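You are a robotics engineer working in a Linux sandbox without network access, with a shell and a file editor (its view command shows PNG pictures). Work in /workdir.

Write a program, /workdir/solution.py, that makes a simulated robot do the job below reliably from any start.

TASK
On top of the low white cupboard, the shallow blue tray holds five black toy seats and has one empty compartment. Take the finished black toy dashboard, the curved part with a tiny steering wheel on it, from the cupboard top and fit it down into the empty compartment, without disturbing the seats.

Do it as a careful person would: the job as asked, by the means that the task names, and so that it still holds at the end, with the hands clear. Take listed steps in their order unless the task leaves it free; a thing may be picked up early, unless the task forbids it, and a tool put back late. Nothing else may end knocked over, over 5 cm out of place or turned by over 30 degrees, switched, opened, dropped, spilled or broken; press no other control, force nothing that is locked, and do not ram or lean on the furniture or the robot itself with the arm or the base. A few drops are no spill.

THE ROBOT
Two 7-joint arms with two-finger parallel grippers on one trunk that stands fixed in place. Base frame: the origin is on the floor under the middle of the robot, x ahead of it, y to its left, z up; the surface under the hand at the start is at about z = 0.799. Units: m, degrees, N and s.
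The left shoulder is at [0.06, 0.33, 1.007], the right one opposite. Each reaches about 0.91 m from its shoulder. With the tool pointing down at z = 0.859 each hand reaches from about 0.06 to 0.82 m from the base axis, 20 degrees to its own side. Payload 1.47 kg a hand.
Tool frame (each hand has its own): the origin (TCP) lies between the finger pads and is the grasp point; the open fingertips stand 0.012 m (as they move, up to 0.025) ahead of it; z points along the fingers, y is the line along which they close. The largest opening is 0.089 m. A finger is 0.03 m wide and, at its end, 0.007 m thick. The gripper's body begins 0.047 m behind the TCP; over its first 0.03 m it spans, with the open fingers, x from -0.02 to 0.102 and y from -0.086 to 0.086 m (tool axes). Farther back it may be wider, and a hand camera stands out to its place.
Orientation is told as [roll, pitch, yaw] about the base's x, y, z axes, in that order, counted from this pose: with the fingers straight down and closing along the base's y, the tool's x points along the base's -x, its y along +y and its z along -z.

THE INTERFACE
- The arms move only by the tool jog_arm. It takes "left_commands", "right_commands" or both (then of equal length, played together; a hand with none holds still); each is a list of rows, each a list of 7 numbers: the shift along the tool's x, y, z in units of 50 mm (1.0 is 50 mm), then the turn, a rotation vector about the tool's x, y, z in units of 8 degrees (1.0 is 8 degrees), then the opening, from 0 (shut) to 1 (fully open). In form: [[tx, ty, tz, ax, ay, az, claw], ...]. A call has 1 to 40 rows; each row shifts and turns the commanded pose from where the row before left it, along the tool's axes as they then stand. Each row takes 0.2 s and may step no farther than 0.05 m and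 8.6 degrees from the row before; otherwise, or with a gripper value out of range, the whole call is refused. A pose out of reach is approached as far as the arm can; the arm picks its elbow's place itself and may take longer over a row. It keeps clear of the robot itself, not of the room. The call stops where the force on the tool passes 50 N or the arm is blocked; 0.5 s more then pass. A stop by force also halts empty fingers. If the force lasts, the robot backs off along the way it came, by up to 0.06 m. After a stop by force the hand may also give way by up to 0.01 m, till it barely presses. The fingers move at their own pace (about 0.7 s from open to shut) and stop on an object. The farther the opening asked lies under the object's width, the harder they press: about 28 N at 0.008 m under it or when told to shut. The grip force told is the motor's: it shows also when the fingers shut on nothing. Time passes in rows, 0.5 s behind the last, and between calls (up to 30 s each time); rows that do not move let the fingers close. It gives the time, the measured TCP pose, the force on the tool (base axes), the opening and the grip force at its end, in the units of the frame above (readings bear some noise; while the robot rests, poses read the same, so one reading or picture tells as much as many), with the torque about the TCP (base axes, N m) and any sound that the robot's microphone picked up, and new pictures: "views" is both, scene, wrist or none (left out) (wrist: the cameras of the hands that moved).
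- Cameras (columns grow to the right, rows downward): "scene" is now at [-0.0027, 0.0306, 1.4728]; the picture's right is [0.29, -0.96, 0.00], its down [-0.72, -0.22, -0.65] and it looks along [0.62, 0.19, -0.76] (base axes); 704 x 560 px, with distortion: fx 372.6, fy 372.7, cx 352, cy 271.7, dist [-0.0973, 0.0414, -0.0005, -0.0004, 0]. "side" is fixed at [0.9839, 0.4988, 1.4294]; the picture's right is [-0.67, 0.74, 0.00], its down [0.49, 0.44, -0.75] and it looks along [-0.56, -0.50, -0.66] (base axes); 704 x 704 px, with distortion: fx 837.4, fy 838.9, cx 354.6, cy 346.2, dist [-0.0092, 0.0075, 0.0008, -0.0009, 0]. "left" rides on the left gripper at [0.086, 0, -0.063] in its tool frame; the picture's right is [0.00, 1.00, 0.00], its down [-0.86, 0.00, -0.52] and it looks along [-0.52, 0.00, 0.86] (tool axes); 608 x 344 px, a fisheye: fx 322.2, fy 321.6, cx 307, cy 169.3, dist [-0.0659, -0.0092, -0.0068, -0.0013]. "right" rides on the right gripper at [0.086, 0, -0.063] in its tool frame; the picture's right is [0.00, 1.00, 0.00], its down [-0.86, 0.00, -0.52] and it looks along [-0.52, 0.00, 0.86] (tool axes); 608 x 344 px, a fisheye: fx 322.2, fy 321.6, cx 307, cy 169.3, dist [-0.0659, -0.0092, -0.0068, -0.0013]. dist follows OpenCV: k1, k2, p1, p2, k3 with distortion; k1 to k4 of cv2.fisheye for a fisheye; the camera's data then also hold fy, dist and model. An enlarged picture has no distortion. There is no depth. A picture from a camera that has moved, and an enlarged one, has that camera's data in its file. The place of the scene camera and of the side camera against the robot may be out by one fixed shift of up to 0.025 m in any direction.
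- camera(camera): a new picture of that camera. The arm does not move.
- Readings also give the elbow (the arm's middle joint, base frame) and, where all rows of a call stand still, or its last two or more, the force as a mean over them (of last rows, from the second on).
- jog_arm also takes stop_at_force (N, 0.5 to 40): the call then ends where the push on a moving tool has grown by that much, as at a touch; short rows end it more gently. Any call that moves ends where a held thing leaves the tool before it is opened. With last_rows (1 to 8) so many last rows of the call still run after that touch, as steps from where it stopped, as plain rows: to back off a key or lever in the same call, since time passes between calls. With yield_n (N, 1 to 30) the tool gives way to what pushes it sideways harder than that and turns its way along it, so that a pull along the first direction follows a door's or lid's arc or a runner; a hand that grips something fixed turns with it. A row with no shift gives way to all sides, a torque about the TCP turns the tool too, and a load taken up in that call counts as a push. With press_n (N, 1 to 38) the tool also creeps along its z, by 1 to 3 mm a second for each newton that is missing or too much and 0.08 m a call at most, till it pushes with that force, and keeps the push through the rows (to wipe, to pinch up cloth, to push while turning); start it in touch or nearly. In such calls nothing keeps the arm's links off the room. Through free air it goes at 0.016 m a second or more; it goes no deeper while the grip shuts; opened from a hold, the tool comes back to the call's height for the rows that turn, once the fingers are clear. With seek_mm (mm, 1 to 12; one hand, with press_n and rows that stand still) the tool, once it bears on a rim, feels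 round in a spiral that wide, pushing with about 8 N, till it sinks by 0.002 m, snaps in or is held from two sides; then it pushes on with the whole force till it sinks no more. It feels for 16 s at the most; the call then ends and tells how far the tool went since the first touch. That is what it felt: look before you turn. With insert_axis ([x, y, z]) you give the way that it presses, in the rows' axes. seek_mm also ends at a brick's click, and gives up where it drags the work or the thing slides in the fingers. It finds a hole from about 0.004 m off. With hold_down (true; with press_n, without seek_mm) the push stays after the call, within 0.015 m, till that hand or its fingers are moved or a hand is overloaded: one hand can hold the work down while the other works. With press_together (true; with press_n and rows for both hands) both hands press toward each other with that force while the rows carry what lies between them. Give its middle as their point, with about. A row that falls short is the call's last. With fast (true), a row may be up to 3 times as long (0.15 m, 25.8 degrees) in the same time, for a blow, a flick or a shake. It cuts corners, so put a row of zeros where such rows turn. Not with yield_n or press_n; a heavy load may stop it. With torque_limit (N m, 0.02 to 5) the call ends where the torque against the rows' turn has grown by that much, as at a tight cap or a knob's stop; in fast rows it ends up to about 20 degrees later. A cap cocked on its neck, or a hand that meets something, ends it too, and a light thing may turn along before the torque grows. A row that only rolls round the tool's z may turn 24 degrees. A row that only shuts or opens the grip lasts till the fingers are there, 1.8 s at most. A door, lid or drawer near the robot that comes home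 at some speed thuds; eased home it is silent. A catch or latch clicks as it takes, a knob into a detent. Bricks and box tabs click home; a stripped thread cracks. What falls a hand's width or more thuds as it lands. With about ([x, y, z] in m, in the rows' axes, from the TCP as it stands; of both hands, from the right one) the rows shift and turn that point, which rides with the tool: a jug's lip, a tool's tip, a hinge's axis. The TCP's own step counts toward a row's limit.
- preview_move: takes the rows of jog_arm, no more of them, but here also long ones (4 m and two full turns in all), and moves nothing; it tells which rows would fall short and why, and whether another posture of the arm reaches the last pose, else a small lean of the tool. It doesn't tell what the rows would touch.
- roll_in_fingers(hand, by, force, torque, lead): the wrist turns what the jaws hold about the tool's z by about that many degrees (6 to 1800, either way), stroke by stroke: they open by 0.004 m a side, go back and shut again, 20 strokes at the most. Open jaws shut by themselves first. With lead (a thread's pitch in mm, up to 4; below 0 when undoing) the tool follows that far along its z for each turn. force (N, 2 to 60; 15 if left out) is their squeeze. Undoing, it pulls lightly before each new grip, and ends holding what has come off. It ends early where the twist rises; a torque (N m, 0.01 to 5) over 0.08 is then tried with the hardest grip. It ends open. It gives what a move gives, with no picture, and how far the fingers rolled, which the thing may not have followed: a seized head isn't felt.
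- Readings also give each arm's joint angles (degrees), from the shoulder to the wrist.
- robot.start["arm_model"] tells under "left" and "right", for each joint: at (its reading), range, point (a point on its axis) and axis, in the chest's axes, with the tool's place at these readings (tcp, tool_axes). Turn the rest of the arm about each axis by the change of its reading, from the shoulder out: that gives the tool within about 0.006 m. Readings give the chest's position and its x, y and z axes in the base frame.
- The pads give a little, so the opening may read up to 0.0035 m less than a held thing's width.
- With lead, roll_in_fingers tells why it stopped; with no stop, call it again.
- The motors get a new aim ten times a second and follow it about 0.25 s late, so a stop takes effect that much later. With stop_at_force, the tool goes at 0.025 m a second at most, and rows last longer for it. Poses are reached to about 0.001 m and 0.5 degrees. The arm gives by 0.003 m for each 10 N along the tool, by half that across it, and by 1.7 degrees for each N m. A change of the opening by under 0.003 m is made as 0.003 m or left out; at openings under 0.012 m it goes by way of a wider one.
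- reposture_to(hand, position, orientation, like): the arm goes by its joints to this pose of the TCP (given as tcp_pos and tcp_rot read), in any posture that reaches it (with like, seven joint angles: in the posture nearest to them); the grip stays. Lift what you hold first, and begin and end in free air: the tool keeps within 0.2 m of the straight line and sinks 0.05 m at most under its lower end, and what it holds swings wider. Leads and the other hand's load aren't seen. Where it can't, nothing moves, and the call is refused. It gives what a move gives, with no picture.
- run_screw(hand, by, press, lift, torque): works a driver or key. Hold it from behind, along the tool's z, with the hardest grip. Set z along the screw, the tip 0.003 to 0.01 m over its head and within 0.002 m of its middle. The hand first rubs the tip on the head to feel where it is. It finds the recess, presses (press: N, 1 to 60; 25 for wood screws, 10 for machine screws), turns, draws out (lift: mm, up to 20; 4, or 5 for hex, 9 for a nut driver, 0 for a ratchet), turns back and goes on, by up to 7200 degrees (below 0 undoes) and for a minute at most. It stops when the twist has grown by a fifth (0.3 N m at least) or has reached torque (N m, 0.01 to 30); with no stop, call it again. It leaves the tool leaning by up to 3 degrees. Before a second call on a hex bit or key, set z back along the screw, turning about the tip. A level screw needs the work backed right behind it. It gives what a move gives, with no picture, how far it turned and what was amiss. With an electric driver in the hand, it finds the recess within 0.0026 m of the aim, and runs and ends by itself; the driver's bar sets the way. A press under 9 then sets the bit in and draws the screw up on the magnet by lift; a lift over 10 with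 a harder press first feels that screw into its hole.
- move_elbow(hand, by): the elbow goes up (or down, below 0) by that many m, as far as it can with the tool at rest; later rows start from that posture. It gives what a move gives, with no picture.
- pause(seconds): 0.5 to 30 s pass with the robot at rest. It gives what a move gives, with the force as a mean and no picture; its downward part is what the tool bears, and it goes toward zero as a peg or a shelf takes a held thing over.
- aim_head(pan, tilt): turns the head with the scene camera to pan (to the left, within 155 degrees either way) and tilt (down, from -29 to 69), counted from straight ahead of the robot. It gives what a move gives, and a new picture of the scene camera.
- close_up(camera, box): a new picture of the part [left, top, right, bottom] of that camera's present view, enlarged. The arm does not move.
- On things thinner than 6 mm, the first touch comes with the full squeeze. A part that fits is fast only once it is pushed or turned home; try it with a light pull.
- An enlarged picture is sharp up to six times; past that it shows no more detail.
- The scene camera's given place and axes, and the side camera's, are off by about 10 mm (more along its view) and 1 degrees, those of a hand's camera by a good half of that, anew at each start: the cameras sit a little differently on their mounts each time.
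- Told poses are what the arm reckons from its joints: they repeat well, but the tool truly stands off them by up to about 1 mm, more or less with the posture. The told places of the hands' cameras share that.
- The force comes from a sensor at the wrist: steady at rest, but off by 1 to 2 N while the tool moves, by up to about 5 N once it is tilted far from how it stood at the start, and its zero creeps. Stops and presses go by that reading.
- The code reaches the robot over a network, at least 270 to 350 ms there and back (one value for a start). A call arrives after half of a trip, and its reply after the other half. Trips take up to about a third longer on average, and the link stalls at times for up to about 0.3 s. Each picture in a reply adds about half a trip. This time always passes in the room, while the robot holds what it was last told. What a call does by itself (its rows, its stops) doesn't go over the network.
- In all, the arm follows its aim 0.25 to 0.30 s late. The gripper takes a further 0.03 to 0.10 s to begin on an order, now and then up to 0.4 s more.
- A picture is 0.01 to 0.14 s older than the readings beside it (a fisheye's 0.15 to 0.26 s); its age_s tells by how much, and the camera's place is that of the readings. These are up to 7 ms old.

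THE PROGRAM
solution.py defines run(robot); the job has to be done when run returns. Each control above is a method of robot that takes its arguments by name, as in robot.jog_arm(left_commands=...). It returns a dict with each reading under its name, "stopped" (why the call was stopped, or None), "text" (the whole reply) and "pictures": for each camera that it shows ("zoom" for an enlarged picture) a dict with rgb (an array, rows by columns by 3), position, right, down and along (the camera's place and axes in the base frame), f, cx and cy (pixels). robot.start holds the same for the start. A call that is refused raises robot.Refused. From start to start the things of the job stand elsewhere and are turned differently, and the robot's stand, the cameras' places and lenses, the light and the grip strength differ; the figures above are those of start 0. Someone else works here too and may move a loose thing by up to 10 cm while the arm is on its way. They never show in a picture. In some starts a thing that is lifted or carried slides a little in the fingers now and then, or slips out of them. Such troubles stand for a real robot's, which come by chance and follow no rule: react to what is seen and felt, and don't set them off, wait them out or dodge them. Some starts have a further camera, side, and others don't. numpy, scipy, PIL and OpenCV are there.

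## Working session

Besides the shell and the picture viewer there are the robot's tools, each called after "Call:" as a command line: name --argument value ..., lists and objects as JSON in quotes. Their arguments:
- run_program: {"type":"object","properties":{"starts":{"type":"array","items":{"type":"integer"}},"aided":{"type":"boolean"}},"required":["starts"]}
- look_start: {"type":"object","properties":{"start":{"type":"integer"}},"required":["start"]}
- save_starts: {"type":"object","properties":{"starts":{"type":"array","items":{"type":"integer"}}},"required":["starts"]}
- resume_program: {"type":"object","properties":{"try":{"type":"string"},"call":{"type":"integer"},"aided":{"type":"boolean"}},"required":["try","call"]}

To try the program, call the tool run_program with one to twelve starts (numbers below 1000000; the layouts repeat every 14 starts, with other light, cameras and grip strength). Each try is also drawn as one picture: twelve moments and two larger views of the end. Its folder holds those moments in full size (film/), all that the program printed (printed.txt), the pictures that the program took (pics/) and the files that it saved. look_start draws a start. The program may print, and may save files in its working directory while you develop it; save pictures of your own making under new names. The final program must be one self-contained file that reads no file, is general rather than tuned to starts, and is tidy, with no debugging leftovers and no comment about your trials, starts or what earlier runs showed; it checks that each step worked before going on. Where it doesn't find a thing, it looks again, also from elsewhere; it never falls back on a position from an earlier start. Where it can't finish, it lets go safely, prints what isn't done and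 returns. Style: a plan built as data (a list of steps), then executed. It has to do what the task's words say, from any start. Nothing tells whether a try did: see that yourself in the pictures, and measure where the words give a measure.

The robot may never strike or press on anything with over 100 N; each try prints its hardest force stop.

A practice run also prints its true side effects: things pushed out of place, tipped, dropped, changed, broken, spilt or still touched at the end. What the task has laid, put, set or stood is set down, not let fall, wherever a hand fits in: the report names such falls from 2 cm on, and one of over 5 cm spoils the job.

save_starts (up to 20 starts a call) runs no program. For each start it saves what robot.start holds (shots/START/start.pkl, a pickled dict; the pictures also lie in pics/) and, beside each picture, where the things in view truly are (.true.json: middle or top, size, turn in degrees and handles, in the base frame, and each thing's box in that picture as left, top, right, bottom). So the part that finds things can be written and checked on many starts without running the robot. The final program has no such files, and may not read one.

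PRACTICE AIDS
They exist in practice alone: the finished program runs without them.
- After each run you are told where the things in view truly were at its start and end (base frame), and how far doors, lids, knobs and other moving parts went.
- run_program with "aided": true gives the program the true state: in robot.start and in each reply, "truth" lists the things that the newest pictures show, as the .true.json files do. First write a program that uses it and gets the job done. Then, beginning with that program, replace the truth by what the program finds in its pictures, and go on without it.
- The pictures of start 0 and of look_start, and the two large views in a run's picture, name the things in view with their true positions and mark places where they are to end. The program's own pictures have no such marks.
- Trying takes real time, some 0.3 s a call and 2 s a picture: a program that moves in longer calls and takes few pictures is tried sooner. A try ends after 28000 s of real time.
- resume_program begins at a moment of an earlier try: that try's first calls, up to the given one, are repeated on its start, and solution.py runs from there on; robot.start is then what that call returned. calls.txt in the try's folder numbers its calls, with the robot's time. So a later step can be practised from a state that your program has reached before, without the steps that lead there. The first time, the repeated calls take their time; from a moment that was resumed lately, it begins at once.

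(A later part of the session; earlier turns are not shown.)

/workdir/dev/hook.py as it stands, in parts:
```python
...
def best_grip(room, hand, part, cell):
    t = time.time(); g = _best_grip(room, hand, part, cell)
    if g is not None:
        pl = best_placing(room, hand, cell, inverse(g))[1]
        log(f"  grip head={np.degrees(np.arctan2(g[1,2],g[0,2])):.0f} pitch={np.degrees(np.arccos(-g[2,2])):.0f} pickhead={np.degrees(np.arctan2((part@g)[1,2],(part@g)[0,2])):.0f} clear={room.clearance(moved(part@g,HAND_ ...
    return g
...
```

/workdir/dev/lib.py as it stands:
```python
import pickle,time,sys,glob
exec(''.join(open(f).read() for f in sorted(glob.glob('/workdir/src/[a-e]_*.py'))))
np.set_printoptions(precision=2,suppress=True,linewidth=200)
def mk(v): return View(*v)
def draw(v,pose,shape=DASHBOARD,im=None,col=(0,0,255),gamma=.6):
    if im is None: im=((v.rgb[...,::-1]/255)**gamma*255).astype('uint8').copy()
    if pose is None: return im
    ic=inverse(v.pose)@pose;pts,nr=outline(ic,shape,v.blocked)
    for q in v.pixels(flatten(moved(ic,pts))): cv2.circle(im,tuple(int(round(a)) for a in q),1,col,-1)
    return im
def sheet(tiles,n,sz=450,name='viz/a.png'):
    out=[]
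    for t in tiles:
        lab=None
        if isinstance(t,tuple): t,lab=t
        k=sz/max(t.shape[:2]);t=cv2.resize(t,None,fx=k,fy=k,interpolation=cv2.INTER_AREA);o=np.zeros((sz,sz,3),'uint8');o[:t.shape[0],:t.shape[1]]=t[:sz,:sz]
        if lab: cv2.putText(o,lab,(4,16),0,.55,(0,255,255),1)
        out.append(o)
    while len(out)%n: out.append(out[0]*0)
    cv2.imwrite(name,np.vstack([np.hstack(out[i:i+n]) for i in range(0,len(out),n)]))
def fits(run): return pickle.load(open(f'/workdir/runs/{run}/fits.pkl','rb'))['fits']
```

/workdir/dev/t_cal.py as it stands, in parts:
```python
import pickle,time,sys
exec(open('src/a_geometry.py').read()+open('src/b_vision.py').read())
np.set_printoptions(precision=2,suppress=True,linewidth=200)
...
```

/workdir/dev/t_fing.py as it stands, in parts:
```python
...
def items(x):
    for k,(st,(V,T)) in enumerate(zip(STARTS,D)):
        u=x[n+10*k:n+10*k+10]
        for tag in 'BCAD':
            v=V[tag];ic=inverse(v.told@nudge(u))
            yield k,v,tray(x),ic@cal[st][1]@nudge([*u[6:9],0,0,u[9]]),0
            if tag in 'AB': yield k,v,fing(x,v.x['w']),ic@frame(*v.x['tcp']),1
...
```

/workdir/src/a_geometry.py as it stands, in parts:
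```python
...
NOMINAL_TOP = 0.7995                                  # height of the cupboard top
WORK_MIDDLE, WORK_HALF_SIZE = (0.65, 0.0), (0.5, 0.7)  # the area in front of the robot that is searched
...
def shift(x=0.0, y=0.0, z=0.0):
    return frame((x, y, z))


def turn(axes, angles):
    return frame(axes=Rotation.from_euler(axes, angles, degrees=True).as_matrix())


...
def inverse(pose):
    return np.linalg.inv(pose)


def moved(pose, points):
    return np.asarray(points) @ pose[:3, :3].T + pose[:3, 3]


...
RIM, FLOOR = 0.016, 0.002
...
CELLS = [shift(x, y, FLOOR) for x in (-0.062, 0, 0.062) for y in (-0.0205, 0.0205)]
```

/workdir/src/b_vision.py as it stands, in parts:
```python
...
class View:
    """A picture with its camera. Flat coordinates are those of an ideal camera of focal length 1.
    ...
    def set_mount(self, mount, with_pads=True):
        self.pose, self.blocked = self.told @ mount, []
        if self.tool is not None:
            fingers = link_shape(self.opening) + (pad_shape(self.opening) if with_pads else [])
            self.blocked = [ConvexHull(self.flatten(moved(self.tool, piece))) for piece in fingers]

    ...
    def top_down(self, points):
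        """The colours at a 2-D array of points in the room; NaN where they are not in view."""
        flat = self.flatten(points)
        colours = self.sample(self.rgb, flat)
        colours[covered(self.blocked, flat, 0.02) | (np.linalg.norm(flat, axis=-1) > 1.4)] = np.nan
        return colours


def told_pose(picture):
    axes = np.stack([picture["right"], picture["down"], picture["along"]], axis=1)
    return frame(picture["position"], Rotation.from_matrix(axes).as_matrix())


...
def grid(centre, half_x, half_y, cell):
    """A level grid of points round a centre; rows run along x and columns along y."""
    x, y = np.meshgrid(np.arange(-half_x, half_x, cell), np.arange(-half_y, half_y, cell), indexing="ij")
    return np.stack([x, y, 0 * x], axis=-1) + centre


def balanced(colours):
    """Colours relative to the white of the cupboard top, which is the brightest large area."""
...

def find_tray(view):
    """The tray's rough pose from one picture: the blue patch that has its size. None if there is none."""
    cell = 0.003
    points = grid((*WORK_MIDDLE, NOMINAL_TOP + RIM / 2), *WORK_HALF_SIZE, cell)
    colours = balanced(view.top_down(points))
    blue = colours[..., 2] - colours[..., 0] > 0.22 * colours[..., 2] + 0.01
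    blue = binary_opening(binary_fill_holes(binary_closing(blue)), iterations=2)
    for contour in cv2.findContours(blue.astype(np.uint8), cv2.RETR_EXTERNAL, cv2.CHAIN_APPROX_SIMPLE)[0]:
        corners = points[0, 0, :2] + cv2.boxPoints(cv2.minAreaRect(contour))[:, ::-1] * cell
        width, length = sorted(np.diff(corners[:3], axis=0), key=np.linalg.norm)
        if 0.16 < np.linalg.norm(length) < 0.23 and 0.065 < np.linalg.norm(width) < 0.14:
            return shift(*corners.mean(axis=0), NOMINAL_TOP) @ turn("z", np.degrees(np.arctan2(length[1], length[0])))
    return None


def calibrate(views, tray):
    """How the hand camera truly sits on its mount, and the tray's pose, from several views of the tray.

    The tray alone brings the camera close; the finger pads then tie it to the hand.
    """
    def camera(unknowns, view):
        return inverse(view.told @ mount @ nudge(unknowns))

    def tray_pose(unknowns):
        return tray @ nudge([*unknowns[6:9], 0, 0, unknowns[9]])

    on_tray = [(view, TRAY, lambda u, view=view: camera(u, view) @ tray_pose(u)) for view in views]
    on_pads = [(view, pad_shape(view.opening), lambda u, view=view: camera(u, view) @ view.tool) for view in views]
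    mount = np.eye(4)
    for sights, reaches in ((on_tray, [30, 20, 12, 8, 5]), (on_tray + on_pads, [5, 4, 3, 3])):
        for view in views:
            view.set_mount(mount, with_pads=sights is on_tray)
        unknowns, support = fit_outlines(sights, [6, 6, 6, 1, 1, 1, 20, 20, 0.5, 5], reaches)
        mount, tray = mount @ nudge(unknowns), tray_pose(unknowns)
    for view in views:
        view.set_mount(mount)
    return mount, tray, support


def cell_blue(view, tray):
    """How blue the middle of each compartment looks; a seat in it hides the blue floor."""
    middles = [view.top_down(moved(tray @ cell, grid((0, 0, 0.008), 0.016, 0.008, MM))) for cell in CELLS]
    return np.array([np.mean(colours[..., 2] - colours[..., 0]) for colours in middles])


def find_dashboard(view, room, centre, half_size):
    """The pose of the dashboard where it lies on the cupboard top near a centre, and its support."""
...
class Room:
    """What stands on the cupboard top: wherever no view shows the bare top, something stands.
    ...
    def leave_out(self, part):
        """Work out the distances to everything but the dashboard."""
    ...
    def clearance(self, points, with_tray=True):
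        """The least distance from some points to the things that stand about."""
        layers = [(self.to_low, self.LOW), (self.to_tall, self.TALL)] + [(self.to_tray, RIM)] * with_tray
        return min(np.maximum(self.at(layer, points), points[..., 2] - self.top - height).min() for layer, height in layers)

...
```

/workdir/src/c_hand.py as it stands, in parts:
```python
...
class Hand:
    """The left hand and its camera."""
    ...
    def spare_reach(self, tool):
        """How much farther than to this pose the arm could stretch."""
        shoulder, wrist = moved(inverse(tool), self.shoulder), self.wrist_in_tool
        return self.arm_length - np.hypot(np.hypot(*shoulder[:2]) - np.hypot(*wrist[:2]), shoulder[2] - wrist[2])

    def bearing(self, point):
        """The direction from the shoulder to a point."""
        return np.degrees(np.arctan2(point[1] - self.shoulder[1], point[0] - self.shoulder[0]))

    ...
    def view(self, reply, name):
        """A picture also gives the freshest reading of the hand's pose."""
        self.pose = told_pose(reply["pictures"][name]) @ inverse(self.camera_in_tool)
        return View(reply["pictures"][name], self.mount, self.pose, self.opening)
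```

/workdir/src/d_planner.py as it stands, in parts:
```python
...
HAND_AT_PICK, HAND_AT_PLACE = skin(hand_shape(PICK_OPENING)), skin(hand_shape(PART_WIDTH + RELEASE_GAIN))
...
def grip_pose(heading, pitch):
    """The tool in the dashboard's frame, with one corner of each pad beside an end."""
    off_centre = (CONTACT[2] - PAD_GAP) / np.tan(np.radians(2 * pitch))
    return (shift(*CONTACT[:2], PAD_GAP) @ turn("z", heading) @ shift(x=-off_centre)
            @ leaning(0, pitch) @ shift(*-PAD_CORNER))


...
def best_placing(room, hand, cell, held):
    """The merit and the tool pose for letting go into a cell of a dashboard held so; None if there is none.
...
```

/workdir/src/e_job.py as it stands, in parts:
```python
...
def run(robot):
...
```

```bash
cd /workdir && head -30 runs/012_start45/log.txt | cut -c1-170; ls runs/012_start45/pics | head -30 | tr '\n' ' '; python3 - <<'E'
exec(open('dev/lib.py').read())
P=sorted(glob.glob('runs/012_start45/pics/*.png'))
P=[p for p in P if '000_' not in p][:4]
sheet([(cv2.imread(p),p[-14:]) for p in P],2,704)
E
```

```text
clear_the_view
  rep t=1.7 n=0 [ 497.3  332.1 1011. ] q=[  75  -22  -66  117  -21   73 -163] e=[  83  431 1286] w=88.8 g=0.0 F=[-0.3, 0.3, 0.2] 
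  rep t=5.9 n=0 [ 449.7  329.7 1099.4] q=[  0 -33   0 132   0  61   0] e=[ -56  331 1281] w=88.8 g=0.0 F=[-0.4, 0.0, -0.3] 
spot_the_tray
survey
  jog t=10.6 n=11 [692.4  84.9 975.6] q=[ 19  20  -1 116 -19  -8  17] e=[ 199  282 1266] w=88.8 g=0.1 F=[-0.5, -0.1, 0.4] 
  jog t=14.2 n=11 [823.7 436.5 987.6] q=[-58  69  76  75 -38  34 -77] e=[ 252  538 1098] w=88.8 g=0.1 F=[-0.4, 0.3, -0.5] 
  jog t=19.5 n=19 [831.4 359.3 989.8] q=[ 49  75 -83  74  50  38  72] e=[ 288  151 1076] w=88.8 g=0.0 F=[-0.4, 0.1, -0.3] 
  jog t=23.2 n=11 [ 696.4  377.5 1061.1] q=[ 59  26 -74 100  38  45 -24] e=[ 176  236 1265] w=88.8 g=0.1 F=[-0.4, 0.1, 0.1] 
  jog t=25.7 n=6 [ 767.5  529.1 1060.1] q=[ 21  44 -60  70  48  56 -22] e=[ 283  294 1201] w=88.8 g=0.2 F=[-0.7, -0.1, -0.2] 
  SETBACK the tray's outline does not fit the pictures
clear_the_view
  rep t=27.5 n=0 [ 767.4  528.8 1060.3] q=[ 21  44 -60  70  48  56 -22] e=[ 282  294 1201] w=88.8 g=0.0 F=[-0.8, -0.1, -0.2] 
  rep t=30.0 n=0 [ 449.3  330.2 1099.6] q=[  0 -33   0 132   0  61   0] e=[ -57  330 1281] w=88.8 g=0.1 F=[-0.5, 0.0, 0.2] 
spot_the_tray
survey
  jog t=34.7 n=11 [693.1  85.6 975.5] q=[ 19  20  -1 116 -20  -8  18] e=[ 200  283 1265] w=88.8 g=0.0 F=[-0.2, 0.5, -0.1] 
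  jog t=38.6 n=11 [795.7 439.3 989.6] q=[-64  68  78  85 -41  32 -73] e=[ 225  556 1109] w=88.8 g=0.0 F=[-0.4, -0.1, -0.4] 
  jog t=43.8 n=19 [803.1 363.4 989.5] q=[ 54  76 -86  84  56  37  67] e=[ 268  129 1077] w=88.8 g=0.1 F=[-0.4, -0.3, -0.2] 
  jog t=48.2 n=11 [ 670.4  380.7 1061.6] q=[ 69  28 -86 106  43  46 -27] e=[ 158  218 1265] w=88.8 g=0.1 F=[-0.6, 0.1, -0.1] 
  jog t=50.8 n=6 [ 739.1  533.4 1061.2] q=[ 28  41 -67  80  50  55 -26] e=[ 265  275 1215] w=88.8 g=0.0 F=[-0.6, -0.5, 0.0] 
  SETBACK the tray's outline does not fit the pictures
clear_the_view
  rep t=52.5 n=0 [ 739.4  533.3 1061.3] q=[ 28  41 -67  80  50  54 -26] e=[ 265  275 1215] w=88.8 g=0.1 F=[-0.5, -0.2, -0.3] 
  rep t=55.8 n=0 [ 450.6  330.  1099.4] q=[  0 -33   0 132   0  61   0] e=[ -56  330 1281] w=88.8 g=0.0 F=[-0.3, -0.2, -0.3] 
spot_the_tray
survey
  jog t=60.4 n=11 [690.9  84.9 974.8] q=[ 19  19  -2 117 -21  -7  19] e=[ 199  283 1266] w=88.8 g=0.1 F=[-0.5, 0.0, -0.7] 
  jog t=64.2 n=11 [816.5 453.1 988.3] q=[-60  69  77  77 -40  33 -76] e=[ 242  547 1099] w=88.8 g=0.0 F=[-0.1, -0.2, -0.3] 
  jog t=69.6 n=19 [826.8 376.5 989.1] q=[ 48  75 -84  75  51  38  71] e=[ 289  153 1076] w=88.8 g=0.1 F=[-0.5, -0.1, -0.3] 
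000_left.json 000_left.png 000_right.json 000_right.png 000_scene.json 000_scene.png 000_side.json 000_side.png 004_scene.json 004_scene.png 006_left.json 006_left.png 009_left.json 009_left.png 012_left.json 012_left.png 014_left.json 014_left.png 017_left.json 017_left.png 020_scene.json 020_scene.png 022_left.json 022_left.png 025_left.json 025_left.png 028_left.json 028_left.png 030_left.json 030_left.png 
```

View /workdir/viz/a.png

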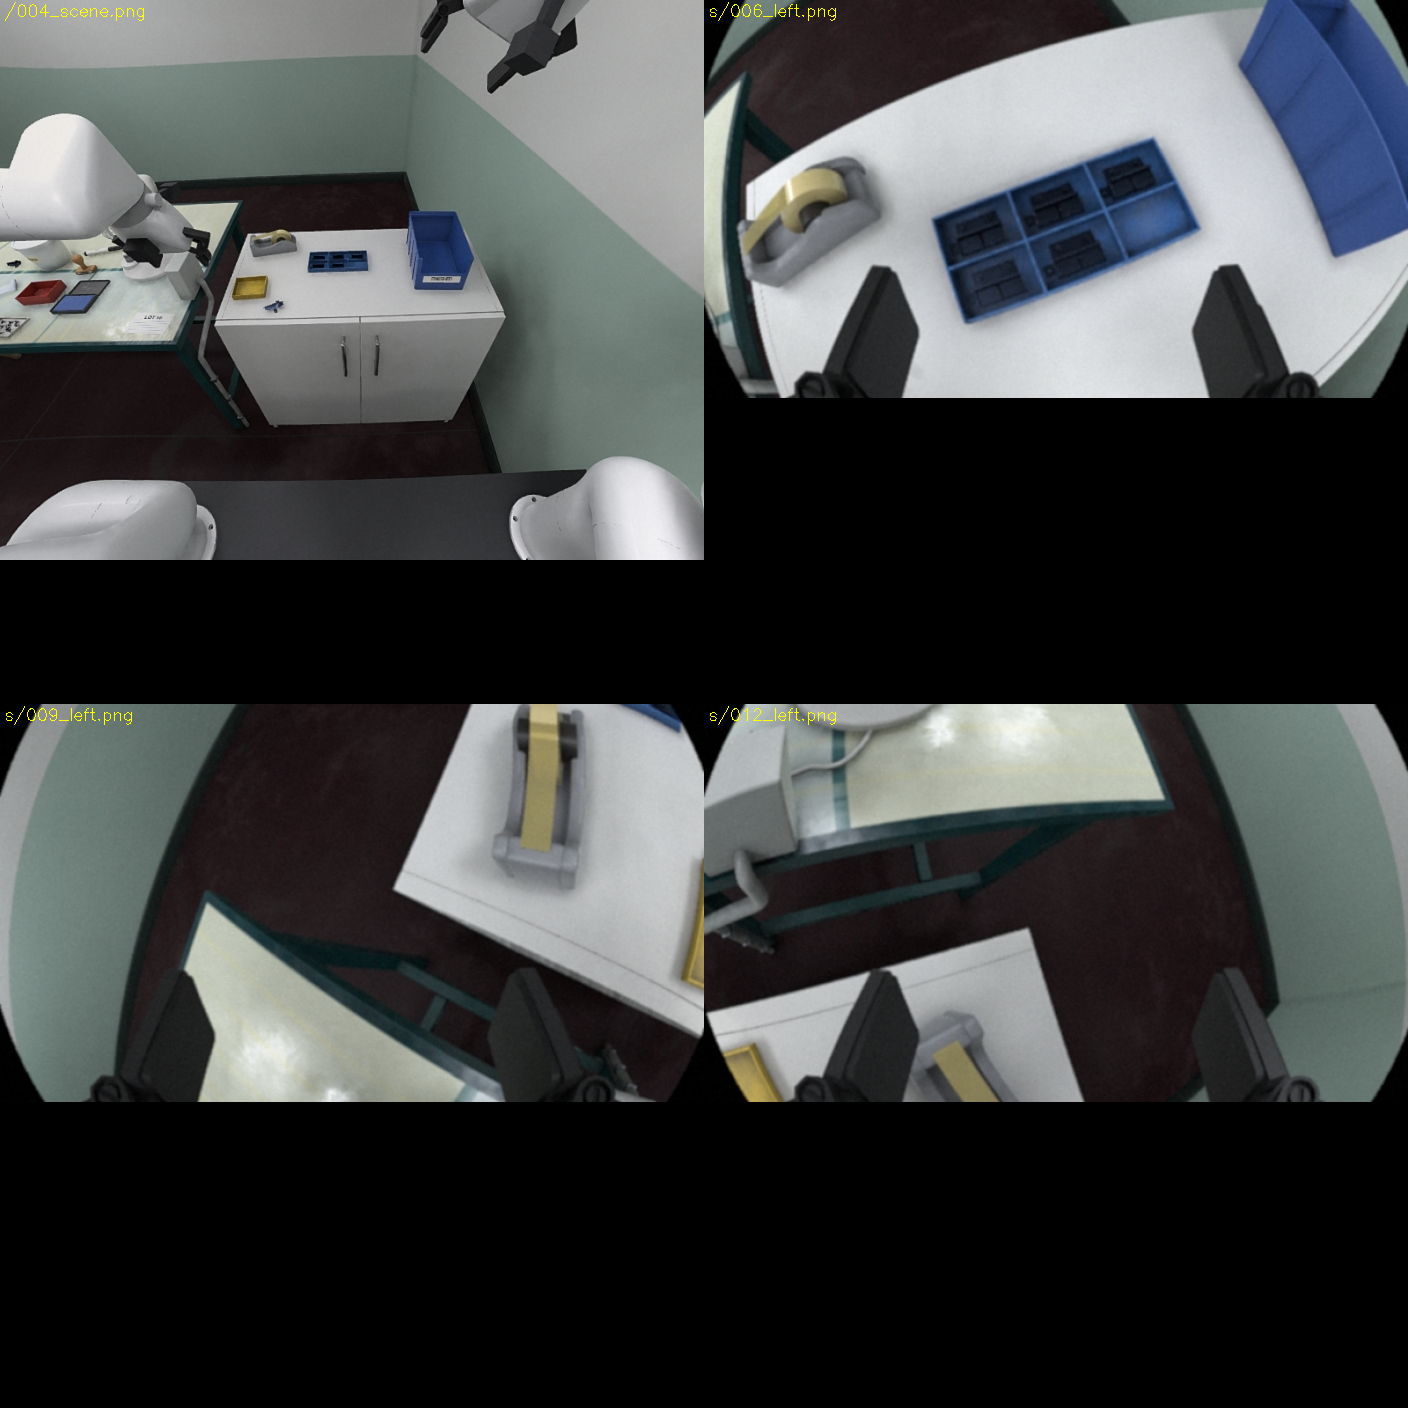

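```bash
cd /workdir && cat > dev/pics.py <<'E'
exec(open('/workdir/dev/lib.py').read())
import json,os
def load(p):
    j=json.load(open(p[:-4]+'.json')); j['rgb']=cv2.imread(p)[...,::-1].copy(); return j
E
python3 - <<'E'
exec(open('dev/pics.py').read())
j=load('runs/012_start45/pics/006_left.png'); print({k:v for k,v in j.items() if k!='rgb'})
E
cat runs/012_start45/calls.txt | head -8 | cut -c1-150; ls shots | tr '\n' ' '; ls shots/0 shots/0/pics
```

```text
{'position': [0.697, 0.0831, 1.0823], 'right': [-0.3616, -0.9323, -0.004], 'down': [-0.8747, 0.3407, -0.3444], 'along': [0.3225, -0.1211, -0.9388], 'f': 322.2, 'cx': 307.0, 'cy': 169.3, 'fy': 321.6, 'dist': [-0.0659, -0.0092, -0.0068, -0.0013], 'model': 'fisheye', 'age_s': 0.242}
1 1.7 s reposture_to
2 5.9 s reposture_to
3 7.3 s aim_head
4 10.6 s jog_arm
5 10.9 s camera
6 14.2 s jog_arm
7 14.6 s camera
8 19.5 s jog_arm
0 1 10 11 12 13 2 3 4 5 6 7 8 9 shots/0:
pics
start.pkl

shots/0/pics:
000_left.json
000_left.png
000_left.true.json
000_right.json
000_right.png
000_right.true.json
000_scene.json
000_scene.png
000_scene.true.json
000_side.json
000_side.png
000_side.true.json
```

```bash
cd /workdir && python3 - <<'E'
def sub(f,a,b):
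    s=open(f).read(); assert s.count(a)==1,(f,a,s.count(a)); open(f,'w').write(s.replace(a,b))
B='src/b_vision.py'
s=open(B).read()
a=s.index('def find_tray(view):'); b=s.index('def calibrate(')
s=s[:a]+'''def find_tray(view):
    """The tray's rough pose from one picture: a blue oblong of its size on white ground. None if there is none."""
    cell, found = 0.003, []
    points = grid((*WORK_MIDDLE, NOMINAL_TOP + RIM / 2), *WORK_HALF_SIZE, cell)
    colours = balanced(view.top_down(points))
    blue = colours[..., 2] - colours[..., :2].mean(axis=-1) > 0.17 * colours[..., 2] + 0.01
    blue = binary_opening(binary_fill_holes(binary_closing(blue)), iterations=2)
    for contour in cv2.findContours(blue.astype(np.uint8), cv2.RETR_EXTERNAL, cv2.CHAIN_APPROX_SIMPLE)[0]:
        corners = cv2.boxPoints(cv2.minAreaRect(contour))
        width, length = sorted(np.diff(corners[:3, ::-1], axis=0) * cell, key=np.linalg.norm)
        if 0.16 < np.linalg.norm(length) < 0.23 and 0.065 < np.linalg.norm(width) < 0.14:
            oblong = cv2.fillConvexPoly(np.zeros(blue.shape, np.uint8), corners.astype(np.int32), 1) > 0
            ground = colours[binary_dilation(oblong, iterations=5) & ~oblong].min(axis=-1) > 0.6
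            pose = shift(*points[oblong].mean(axis=0)[:2], NOMINAL_TOP) @ turn("z", np.degrees(np.arctan2(length[1], length[0])))
            found.append((blue[oblong].mean() * ground.mean(), pose))
    score, pose = max(found, key=lambda match: match[0], default=(0, None))
    return pose if score > 0.45 else None


'''+s[b:]
open(B,'w').write(s)
E
cat > dev/t_tray.py <<'E'
exec(open('dev/pics.py').read())
import re,inspect
src=open('src/b_vision.py').read(); src=src[src.index('def find_tray'):src.index('def calibrate')].replace('return pose if score > 0.45 else None','return found')
exec(src)
TR={}
for r in sorted(glob.glob('runs/01[0-9]_*')):
    if not os.path.exists(r+'/fits.pkl'): continue
    d=pickle.load(open(r+'/fits.pkl','rb'))
    if d['cell'] is not None: TR[int(r.split('start')[1])%14]=d['tray']
rows=[]
for r in sorted(glob.glob(sys.argv[1])):
    T=TR[int(r.split('start')[1])%14]; out=[]
    P=[p for p in sorted(glob.glob(r+'/pics/*.png')) if '000_' not in p and 'zoom' not in p][:4]
    for p in P:
        f=find_tray(View(load(p)))
        good=[(s,np.linalg.norm((q-T)[:2,3])) for s,q in f if np.linalg.norm((q-T)[:2,3])<.05]; bad=[s for s,q in f if np.linalg.norm((q-T)[:2,3])>=.05]
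        out.append((f'{good[0][0]:.2f}/{good[0][1]*1e3:2.0f}' if good else '   -   ')+(' BAD%.2f'%max(bad) if bad else ''))
    print(r[5:],*out,sep=' | ')
E
python3 dev/t_tray.py 'runs/01[012]_*' 2>&1 | tail -40
```

```text
010_start14 | 0.94/28 | 0.97/ 5 | 0.99/ 5 | 0.90/ 4
010_start15 |    -    BAD0.93 | 0.96/ 3 | 0.96/ 2 | 0.97/ 5
010_start16 | 0.97/39 | 0.98/ 8 | 0.90/14 | 0.96/ 8
010_start17 | 0.95/29 | 0.97/ 6 | 0.89/10 | 0.96/ 9
010_start19 | 0.95/26 | 0.89/14 | 0.92/24 | 0.92/19
010_start21 | 0.95/ 9 | 0.90/ 5 | 0.95/ 3 | 0.96/ 8
010_start24 | 0.94/45 | 0.97/ 8 | 0.95/11 | 0.92/ 8
010_start27 | 0.94/20 | 0.99/ 2 | 0.97/ 3 | 0.92/ 3
011_start18 | 0.88/42 BAD0.06 | 0.98/ 4 | 0.95/ 2 | 0.92/ 5
011_start20 | 0.93/28 | 0.99/ 4 | 0.99/ 6 | 0.99/ 1
011_start22 | 0.97/39 | 0.99/ 1 | 0.96/ 1 | 0.94/ 1
011_start23 | 0.94/15 | 0.99/12 | 0.94/20 | 0.96/11
011_start25 | 0.98/34 | 0.96/ 7 | 0.98/ 7 | 0.99/ 5
011_start26 | 0.95/ 4 | 0.93/ 8 | 0.97/11 | 0.89/ 6
011_start29 | 0.91/32 | 0.90/ 5 | 0.90/ 8 | 0.96/ 4
011_start30 | 0.94/40 | 0.96/ 6 | 0.92/ 9 | 0.95/ 6
011_start31 | 0.98/46 | 0.99/ 2 | 0.97/ 2 | 0.99/ 4
011_start33 | 0.99/19 | 0.97/ 7 | 0.99/ 9 | 0.98/ 3
011_start35 | 0.98/19 | 0.99/ 8 | 0.98/12 | 0.95/ 5
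011_start36 | 0.94/41 | 0.97/ 4 | 0.97/ 7 | 0.98/ 3
012_start36 | 0.94/41 | 0.98/ 2 | 0.98/ 8 | 0.98/ 3
012_start37 | 0.89/ 6 | 0.95/12 | 0.93/ 9 | 0.99/17
012_start38 | 0.90/32 | 0.98/ 6 | 0.97/ 4 | 0.97/ 8 BAD0.21
012_start39 |    -    BAD0.96 | 0.89/12 | 0.99/ 7 | 0.90/12 BAD0.25
012_start40 | 0.90/29 | 0.93/10 | 0.98/ 8 | 0.91/ 7
012_start41 | 0.96/ 7 | 0.99/ 2 | 0.97/ 3 | 0.94/ 4
012_start42 | 0.90/ 8 | 0.97/ 5 | 0.96/ 4 | 0.99/ 8
012_start43 | 0.95/ 5 | 0.95/ 7 | 0.99/ 8 | 0.92/ 3
012_start44 | 0.95/21 | 0.96/ 5 | 0.96/ 7 | 0.97/ 5
012_start45 | 0.92/31 | 0.97/ 8 BAD0.05 |    -    |    -   
012_start46 | 0.92/30 | 0.93/ 2 | 0.97/ 2 | 0.95/ 2
012_start47 | 0.96/37 | 0.96/ 5 | 0.99/ 4 | 0.94/ 6
```

```bash
cd /workdir && for r in 012_start41 012_start47; do echo $r; awk '/^locate_the/{f=1} /^fit_it/{f=0} f' runs/$r/log.txt | sed 's/F=\[[^]]*\]//' | grep -v "^  jog\|^  rep\|s=0.[0-3]" | cut -c1-150; done; grep -h "  grip" runs/01[012]_*/log.txt | sort | uniq | cut -c1-120; grep -ho "e=\[[^]]*\]" runs/012_*/log.txt | tr -d 'e=[]' | sort -k3 -n | head -3
```

```text
012_start41
locate_the_dashboard
  fit part s=0.92 [564.8 -10.5 800.1] [ -0.   -0.  -40.3] d=[-0.3 -0.1  0. ] [-0.  -0.   1.7] ([0.569, -0.008, 0.804], -40.0, 66)
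reach_for_it
  grip head=-103 pitch=35 pickhead=-143 clear=3.8 reach=47 | placehead=-29 clear=13.0 reach=73 cpu=0.1
  preview every row is in reach
take_it
  fit part s=0.88 [565.6  -9.  800.1] [ -0.   -0.  -40.1] d=[-0.4  1.6 -0. ] [-0.  -0.   0.2] ([0.569, -0.008, 0.804], -40.0, 66)
  fit part s=0.89 [565.7  -8.6 800.1] [ -0.  -0. -40.] d=[-0.2  0.4 -0. ] [-0.  -0.   0.1] ([0.569, -0.008, 0.804], -40.0, 66)
  fit part s=0.89 [565.6  -8.5 800.1] [ -0.  -0. -40.] d=[-0.1  0.  -0. ] [-0.  -0.  -0.1] ([0.569, -0.008, 0.804], -40.0, 66)
  fit part s=0.89 [565.6  -8.5 826.3] [ -0.4  -0.4 -39.7] d=[-0.5 -0.2 -0.1] [-0.4 -0.4 -0.2] ([0.569, -0.008, 0.83], -40.0, 65)
carry_it
  SETBACK the arm stopped: stopped in row 21 (left hand): the held thing left the tool; the commanded pose is now the measured one
locate_the_dashboard
  fit part s=0.93 [695.4 -40.5 800.1] [ -0.   -0.  101.7] d=[ 0.3  0.2 -0. ] [-0.  -0.  -0.3] ([0.692, -0.038, 0.804], 102.0, 66)
reach_for_it
  SETBACK no grip keeps clear of the things around
survey
locate_the_dashboard
  fit part s=0.94 [695.4 -40.7 799.7] [ -0.   -0.  101.8] d=[0.2 0.2 0. ] [-0.  -0.  -0.2] ([0.692, -0.038, 0.804], 102.0, 66)
reach_for_it
  grip head=-103 pitch=42 pickhead=-1 clear=1.0 reach=121 | placehead=-27 clear=13.9 reach=90 cpu=0.1
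  preview every row is in reach
take_it
  fit part s=0.95 [696.5 -41.2 799.7] [ -0.    0.  101.9] d=[-0.7 -0.9  0. ] [-0.   0.   0.1] ([0.692, -0.038, 0.804], 102.0, 66)
  fit part s=0.95 [696.6 -41.1 799.7] [ -0.    0.  101.9] d=[ 0.1 -0.1  0. ] [-0.  0.  0.] ([0.692, -0.038, 0.804], 102.0, 66)
  fit part s=0.94 [696.7 -40.9 799.7] [ -0.    0.  101.9] d=[ 0.1 -0.2 -0. ] [-0.  0.  0.] ([0.692, -0.038, 0.804], 102.0, 66)
  fit part s=0.86 [696.6 -40.5 826.2] [ -0.1   0.4 102. ] d=[ 0.3 -0.4  0.2] [-0.1  0.4  0.1] ([0.692, -0.037, 0.831], 102.0, 66)
carry_it
  fit tray s=0.99 [760.8   8.5 800.4] [-0.  -0.  90.3] d=[-0.3 -0.3  0.7] [-0.  -0.   0.1] 
  fit part s=0.86 [690.1 -27.6 826.2] [-0.1 -0.1 76.3] d=[ 0.  0. -0.] [-0.   0.2  0. ] ([0.687, -0.023, 0.83], 76.0, 66)
012_start47
locate_the_dashboard
  fit part s=0.95 [542.2  56.3 800.1] [  -0.    -0.  -167.3] d=[ 0.1 -0.3  0. ] [-0.  -0.   0.7] ([0.54, 0.052, 0.804], -167.0, 66)
reach_for_it
  SETBACK no grip keeps clear of the things around
survey
locate_the_dashboard
  fit part s=0.94 [542.2  56.4 800.4] [  -0.    -0.  -167.3] d=[ 0.1  0.  -0. ] [-0.  -0.   0.7] ([0.54, 0.052, 0.804], -167.0, 66)
reach_for_it
  SETBACK no grip keeps clear of the things around
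survey
locate_the_dashboard
  fit part s=0.94 [542.1  56.1 800.2] [  -0.    -0.  -167.3] d=[ 0.1 -0.3 -0. ] [-0.  -0.   0.7] ([0.54, 0.052, 0.804], -167.0, 66)
reach_for_it
  grip head=83 pitch=35 pickhead=-84 clear=10.7 reach=239 | placehead=-21 clear=13.5 reach=124 cpu=0.2
  preview every row is in reach
take_it
  fit part s=0.88 [541.8  56.1 800.2] [  -0.    -0.  -167.4] d=[ 0.3 -0.   0. ] [-0.   0.  -0.1] ([0.54, 0.052, 0.804], -167.0, 66)
  fit part s=0.91 [542.   55.9 800.2] [  -0.    -0.  -167.6] d=[-0.2  0.2 -0. ] [-0.  -0.  -0.2] ([0.54, 0.052, 0.804], -167.0, 66)
  fit part s=0.84 [542.2  55.7 800.2] [  -0.    -0.  -167.4] d=[-0.1  0.2 -0. ] [-0.  -0.   0.2] ([0.54, 0.052, 0.804], -167.0, 66)
  fit part s=0.86 [541.9  56.1 826.8] [  -1.5   -0.6 -167.3] d=[ 0.4 -0.3  0.2] [-1.5 -0.6  0.1] ([0.539, 0.052, 0.831], -167.0, 66)
carry_it
  fit tray s=1.00 [711.6  20.  800.5] [ 0.  -0.  89.9] d=[-0.5 -0.3  0.3] [ 0. -0. -0.] 
  fit part s=0.88 [634.8 -20.3 826.9] [  -1.3   -1.1 -106.3] d=[ 0.2 -1.   0.8] [-1.1 -1.1 -2.2] ([0.637, -0.024, 0.832], -106.0, 66)
  grip head=-103 pitch=35 pickhead=-143 clear=3.8 reach=47 | placehead=-29 clear=13.0 reach=73 cpu=0.1
  grip head=-103 pitch=42 pickhead=-1 clear=1.0 reach=121 | placehead=-27 clear=13.9 reach=90 cpu=0.1
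  grip head=-103 pitch=55 pickhead=-99 clear=36.2 reach=138 | placehead=-33 clear=12.4 reach=105 cpu=0.1
  grip head=-103 pitch=55 pickhead=-99 clear=37.6 reach=139 | placehead=-33 clear=12.3 reach=106 cpu=0.1
  grip head=-103 pitch=55 pickhead=-99 clear=38.3 reach=139 | placehead=-31 clear=10.7 reach=105 cpu=0.2
  grip head=-90 pitch=35 pickhead=-40 clear=9.8 reach=205 | placehead=-0 clear=44.4 reach=90 cpu=0.1
  grip head=-90 pitch=42 pickhead=-13 clear=25.7 reach=211 | placehead=0 clear=45.2 reach=83 cpu=0.1
  grip head=-90 pitch=42 pickhead=-38 clear=39.4 reach=315 | placehead=0 clear=108.6 reach=176 cpu=0.1
  grip head=-90 pitch=42 pickhead=-38 clear=40.6 reach=314 | placehead=0 clear=107.9 reach=175 cpu=0.1
  grip head=-90 pitch=42 pickhead=-4 clear=48.4 reach=251 | placehead=0 clear=40.5 reach=141 cpu=0.1
  grip head=-90 pitch=42 pickhead=-4 clear=50.4 reach=250 | placehead=-0 clear=38.6 reach=140 cpu=0.1
  grip head=-90 pitch=42 pickhead=-8 clear=27.5 reach=292 | placehead=0 clear=45.6 reach=60 cpu=0.1
  grip head=-90 pitch=42 pickhead=-8 clear=28.2 reach=296 | placehead=0 clear=47.5 reach=63 cpu=0.1
  grip head=-90 pitch=42 pickhead=21 clear=34.5 reach=320 | placehead=-0 clear=81.7 reach=95 cpu=0.1
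  grip head=-90 pitch=42 pickhead=21 clear=34.9 reach=322 | placehead=-0 clear=81.8 reach=97 cpu=0.2
  grip head=-90 pitch=42 pickhead=39 clear=57.0 reach=237 | placehead=0 clear=45.2 reach=83 cpu=0.3
  grip head=-90 pitch=55 pickhead=60 clear=2.1 reach=152 | placehead=-1 clear=43.2 reach=123 cpu=0.0
  grip head=-90 pitch=55 pickhead=61 clear=2.1 reach=148 | placehead=-0 clear=43.0 reach=120 cpu=0.1
  grip head=-97 pitch=42 pickhead=-47 clear=11.9 reach=211 | placehead=-7 clear=46.1 reach=114 cpu=0.1
  grip head=83 pitch=35 pickhead=-84 clear=10.7 reach=239 | placehead=-21 clear=13.5 reach=124 cpu=0.2
  grip head=83 pitch=55 pickhead=43 clear=45.0 reach=126 | placehead=-23 clear=12.3 reach=117 cpu=0.2
  grip head=90 pitch=42 pickhead=-28 clear=84.5 reach=336 | placehead=-0 clear=43.9 reach=66 cpu=0.3
  grip head=90 pitch=42 pickhead=-28 clear=85.9 reach=336 | placehead=-0 clear=43.7 reach=66 cpu=0.2
  grip head=90 pitch=42 pickhead=35 clear=78.2 reach=217 | placehead=-14 clear=14.3 reach=143 cpu=0.2
  grip head=90 pitch=42 pickhead=35 clear=80.1 reach=216 | placehead=-14 clear=14.8 reach=142 cpu=0.2
  grip head=90 pitch=42 pickhead=35 clear=82.5 reach=218 | placehead=-14 clear=17.6 reach=143 cpu=0.2
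  grip head=90 pitch=49 pickhead=-77 clear=36.6 reach=272 | placehead=-16 clear=13.1 reach=152 cpu=0.1
  grip head=90 pitch=49 pickhead=-77 clear=56.9 reach=275 | placehead=-16 clear=12.6 reach=153 cpu=0.2
  grip head=90 pitch=49 pickhead=26 clear=148.2 reach=290 | placehead=-14 clear=55.7 reach=50 cpu=0.1
  grip head=90 pitch=55 pickhead=-20 clear=11.0 reach=172 | placehead=-0 clear=104.8 reach=90 cpu=0.1
  grip head=90 pitch=55 pickhead=-20 clear=12.8 reach=175 | placehead=0 clear=106.0 reach=92 cpu=0.1
  grip head=90 pitch=55 pickhead=26 clear=133.5 reach=297 | placehead=0 clear=46.5 reach=50 cpu=0.1
357 347 997
357 349 997
352 387 999
```

```bash
cd /workdir && sed -i 's/return pose if score > 0.45 else None/return pose if score > 0.6 else None/' src/b_vision.py && sed -i 's/score > 0.45/score > 0.6/' dev/t_tray.py && cat >> dev/pics.py <<'E'
class FakeRobot:
    def __init__(s,n): s.start=pickle.load(open(f'/workdir/shots/{n%14}/start.pkl','rb'))
def rebuild(run,k=0):
    "the k-th survey of a run: hand, views, tray, room"
    hand=Hand(FakeRobot(int(run.split('start')[1])))
    P=[p for p in sorted(glob.glob(f'/workdir/runs/{run}/pics/*_left.png')) if '000_' not in p][k:k+6]
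    views=[]
    for p in P:
        j=load(p); views.append(View(j,np.eye(4),told_pose(j)@inverse(hand.camera_in_tool),.0887))
    tray=find_tray(views[2]); hand.mount,tray,s=calibrate(views[:5],tray); views[5].set_mount(hand.mount)
    return hand,views,tray,Room(views,tray)
def roomim(room,views=None):
    im=np.zeros(room.taken.shape+(3,),'uint8'); im[room.surface]=200; im[room.to_tall+room.OVERHANG<0]=(0,0,255); im[room.to_low<0]=(0,200,255); im[room.tray]=(255,100,0)
    return im
def crop(im): return np.ascontiguousarray(im[140:430,140:580][::-1,::-1])
E
python3 - <<'E'
exec(open('dev/pics.py').read())
hand,views,tray,room=rebuild('012_start47')
part,s=find_dashboard(views[5],room,(.54,.05),.17); room.leave_out(part)
print(best_grip(room,hand,part,tray@CELLS[cell_blue(views[0],tray).argmax()]) is not None)
T=[crop(roomim(room))]+[crop((np.nan_to_num(balanced(v.top_down(room.points)))*200).clip(0,255).astype('uint8')[...,::-1]) for v in views]
cv2.imwrite('viz/a.png',np.vstack([np.hstack(T[:4]),np.hstack(T[4:]+[T[0]*0])]))
E
```

```text
True
```

View /workdir/viz/a.png

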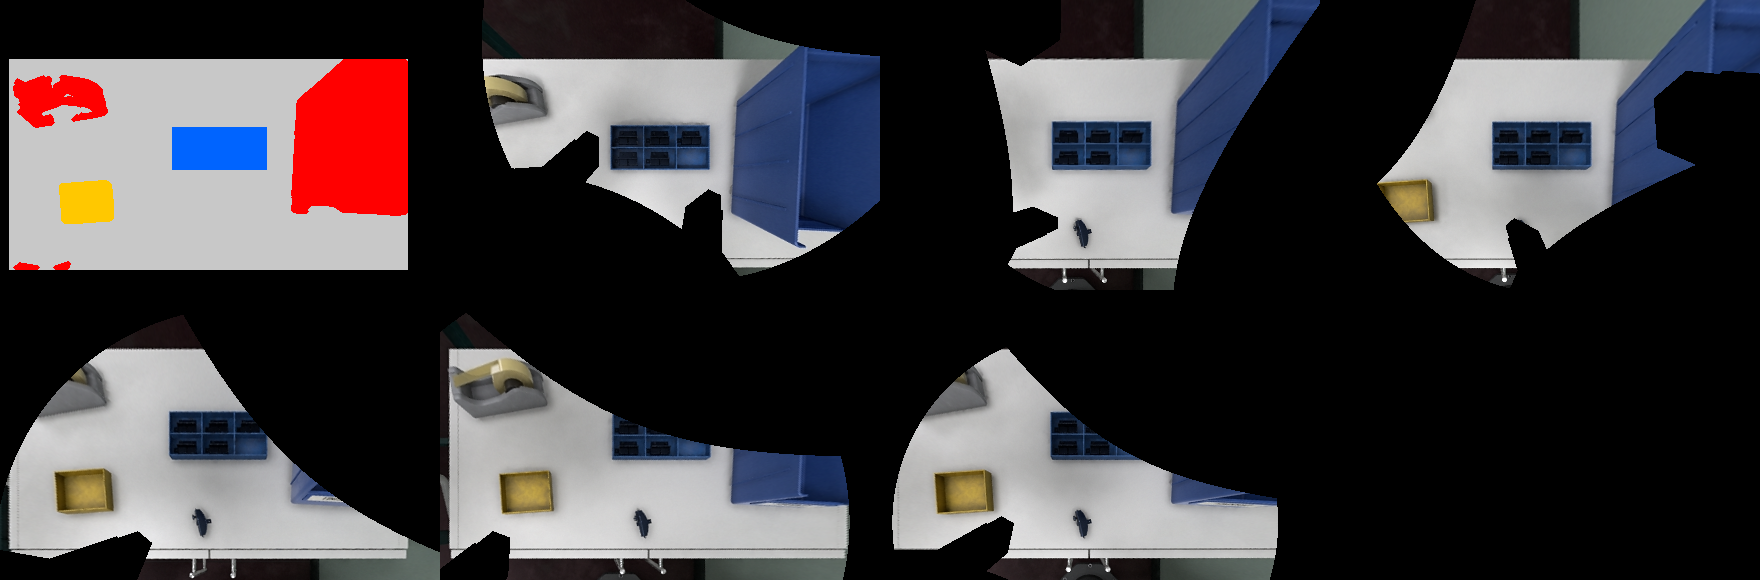

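```bash
cd /workdir && python3 - <<'E'
exec(open('dev/pics.py').read())
T=[]
for run,k,c in (('012_start47',6,(.54,.05)),('012_start47',12,(.54,.05)),('012_start41',0,(.57,0)),('012_start44',0,(.53,.04))):
    hand,views,tray,room=rebuild(run,k)
    part,s=find_dashboard(views[5],room,c,.17); room.leave_out(part)
    cell=tray@CELLS[cell_blue(views[0],tray).argmax()]
    print(run,k,best_grip(room,hand,part,cell) is not None, tray[:3,3], cell_blue(views[0],tray))
    for side,skew,pitch in itertools.product((90,-90),(0,-7,-13),(35,55)):
        if run!='012_start47' or k!=6: break
        g=grip_pose(side+skew,pitch);t=part@g
        tw=(np.degrees(np.arctan2(t[1,2],t[0,2]))-hand.bearing(t[:3,3])+180)%360-180
        print(side,skew,pitch,'%.1f %.0f %.0f'%(room.clearance(moved(t,HAND_AT_PICK))*1e3,hand.spare_reach(t)*1e3,tw),best_placing(room,hand,cell,inverse(g)) is not None)
    T.append(crop(roomim(room)))
cv2.imwrite('viz/a.png',np.hstack(T))
E
```

```text
012_start47 6 True [0.71 0.02 0.8 ] [ 9.36 46.05  7.91  7.95  6.9   8.38]
90 0 35 56.0 253 -48 True
90 0 55 11.8 277 -48 True
90 -7 35 52.4 239 -55 True
90 -7 55 19.4 256 -55 True
90 -13 35 48.3 225 -61 True
90 -13 55 23.2 237 -61 True
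-90 0 35 27.8 54 133 True
-90 0 55 -17.6 -7 133 True
-90 -7 35 32.1 67 126 True
-90 -7 55 -12.8 11 126 True
-90 -13 35 36.2 79 120 True
-90 -13 55 0.9 29 120 True
012_start47 12 True [0.71 0.02 0.8 ] [10.61 50.99  9.07  8.93  7.94  9.4 ]
012_start41 0 True [0.76 0.01 0.8 ] [16.99 70.11 13.85 14.59 13.57 15.63]
012_start44 0 True [0.71 0.03 0.8 ] [ 7.47 45.23  6.49  6.78  6.17  7.41]
```

```bash
cd /workdir && python3 - <<'E'
exec(open('dev/pics.py').read())
d=pickle.load(open('runs/012_start47/fits.pkl','rb'))
hand,views,tray,room=rebuild('012_start47',12)
V=[mk(v) for v in d['views']]; views[5].set_mount(d['views'][0][1])
print(d['tray'][:3,3]*1e3,tray[:3,3]*1e3,(d['views'][0][1]-hand.mount)[:3]*1e3)
print([os.path.basename(p) for p in sorted(glob.glob('runs/012_start47/pics/*_left.png'))])
part=[f for f in d['fits'] if f['step']=='locate_the_dashboard' and f['support']>.8][-1]['pose']
r2=Room(V+[views[5]],d['tray']); r2.leave_out(part); room.leave_out(part)
g=grip_pose(83,35)
print(r2.clearance(moved(part@g,HAND_AT_PICK)),room.clearance(moved(part@g,HAND_AT_PICK)))
cv2.imwrite('viz/a.png',cv2.resize(np.hstack([crop(roomim(r2)),crop(roomim(room))]),None,fx=2,fy=2,interpolation=0))
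E
```

```text
[712.02  20.17 800.82] [711.07  20.53 800.29] [[-0.03 -0.9   4.1  -1.6 ]
 [ 0.89  0.02  3.85 -1.43]
 [-4.09 -3.85 -0.01 -0.79]]
['000_left.png', '006_left.png', '009_left.png', '012_left.png', '014_left.png', '017_left.png', '020_left.png', '024_left.png', '026_left.png', '029_left.png', '031_left.png', '034_left.png', '036_left.png', '040_left.png', '042_left.png', '045_left.png', '047_left.png', '050_left.png', '052_left.png', '071_left.png', '074_left.png']
-0.006860130201380945 0.05223039663819197
```

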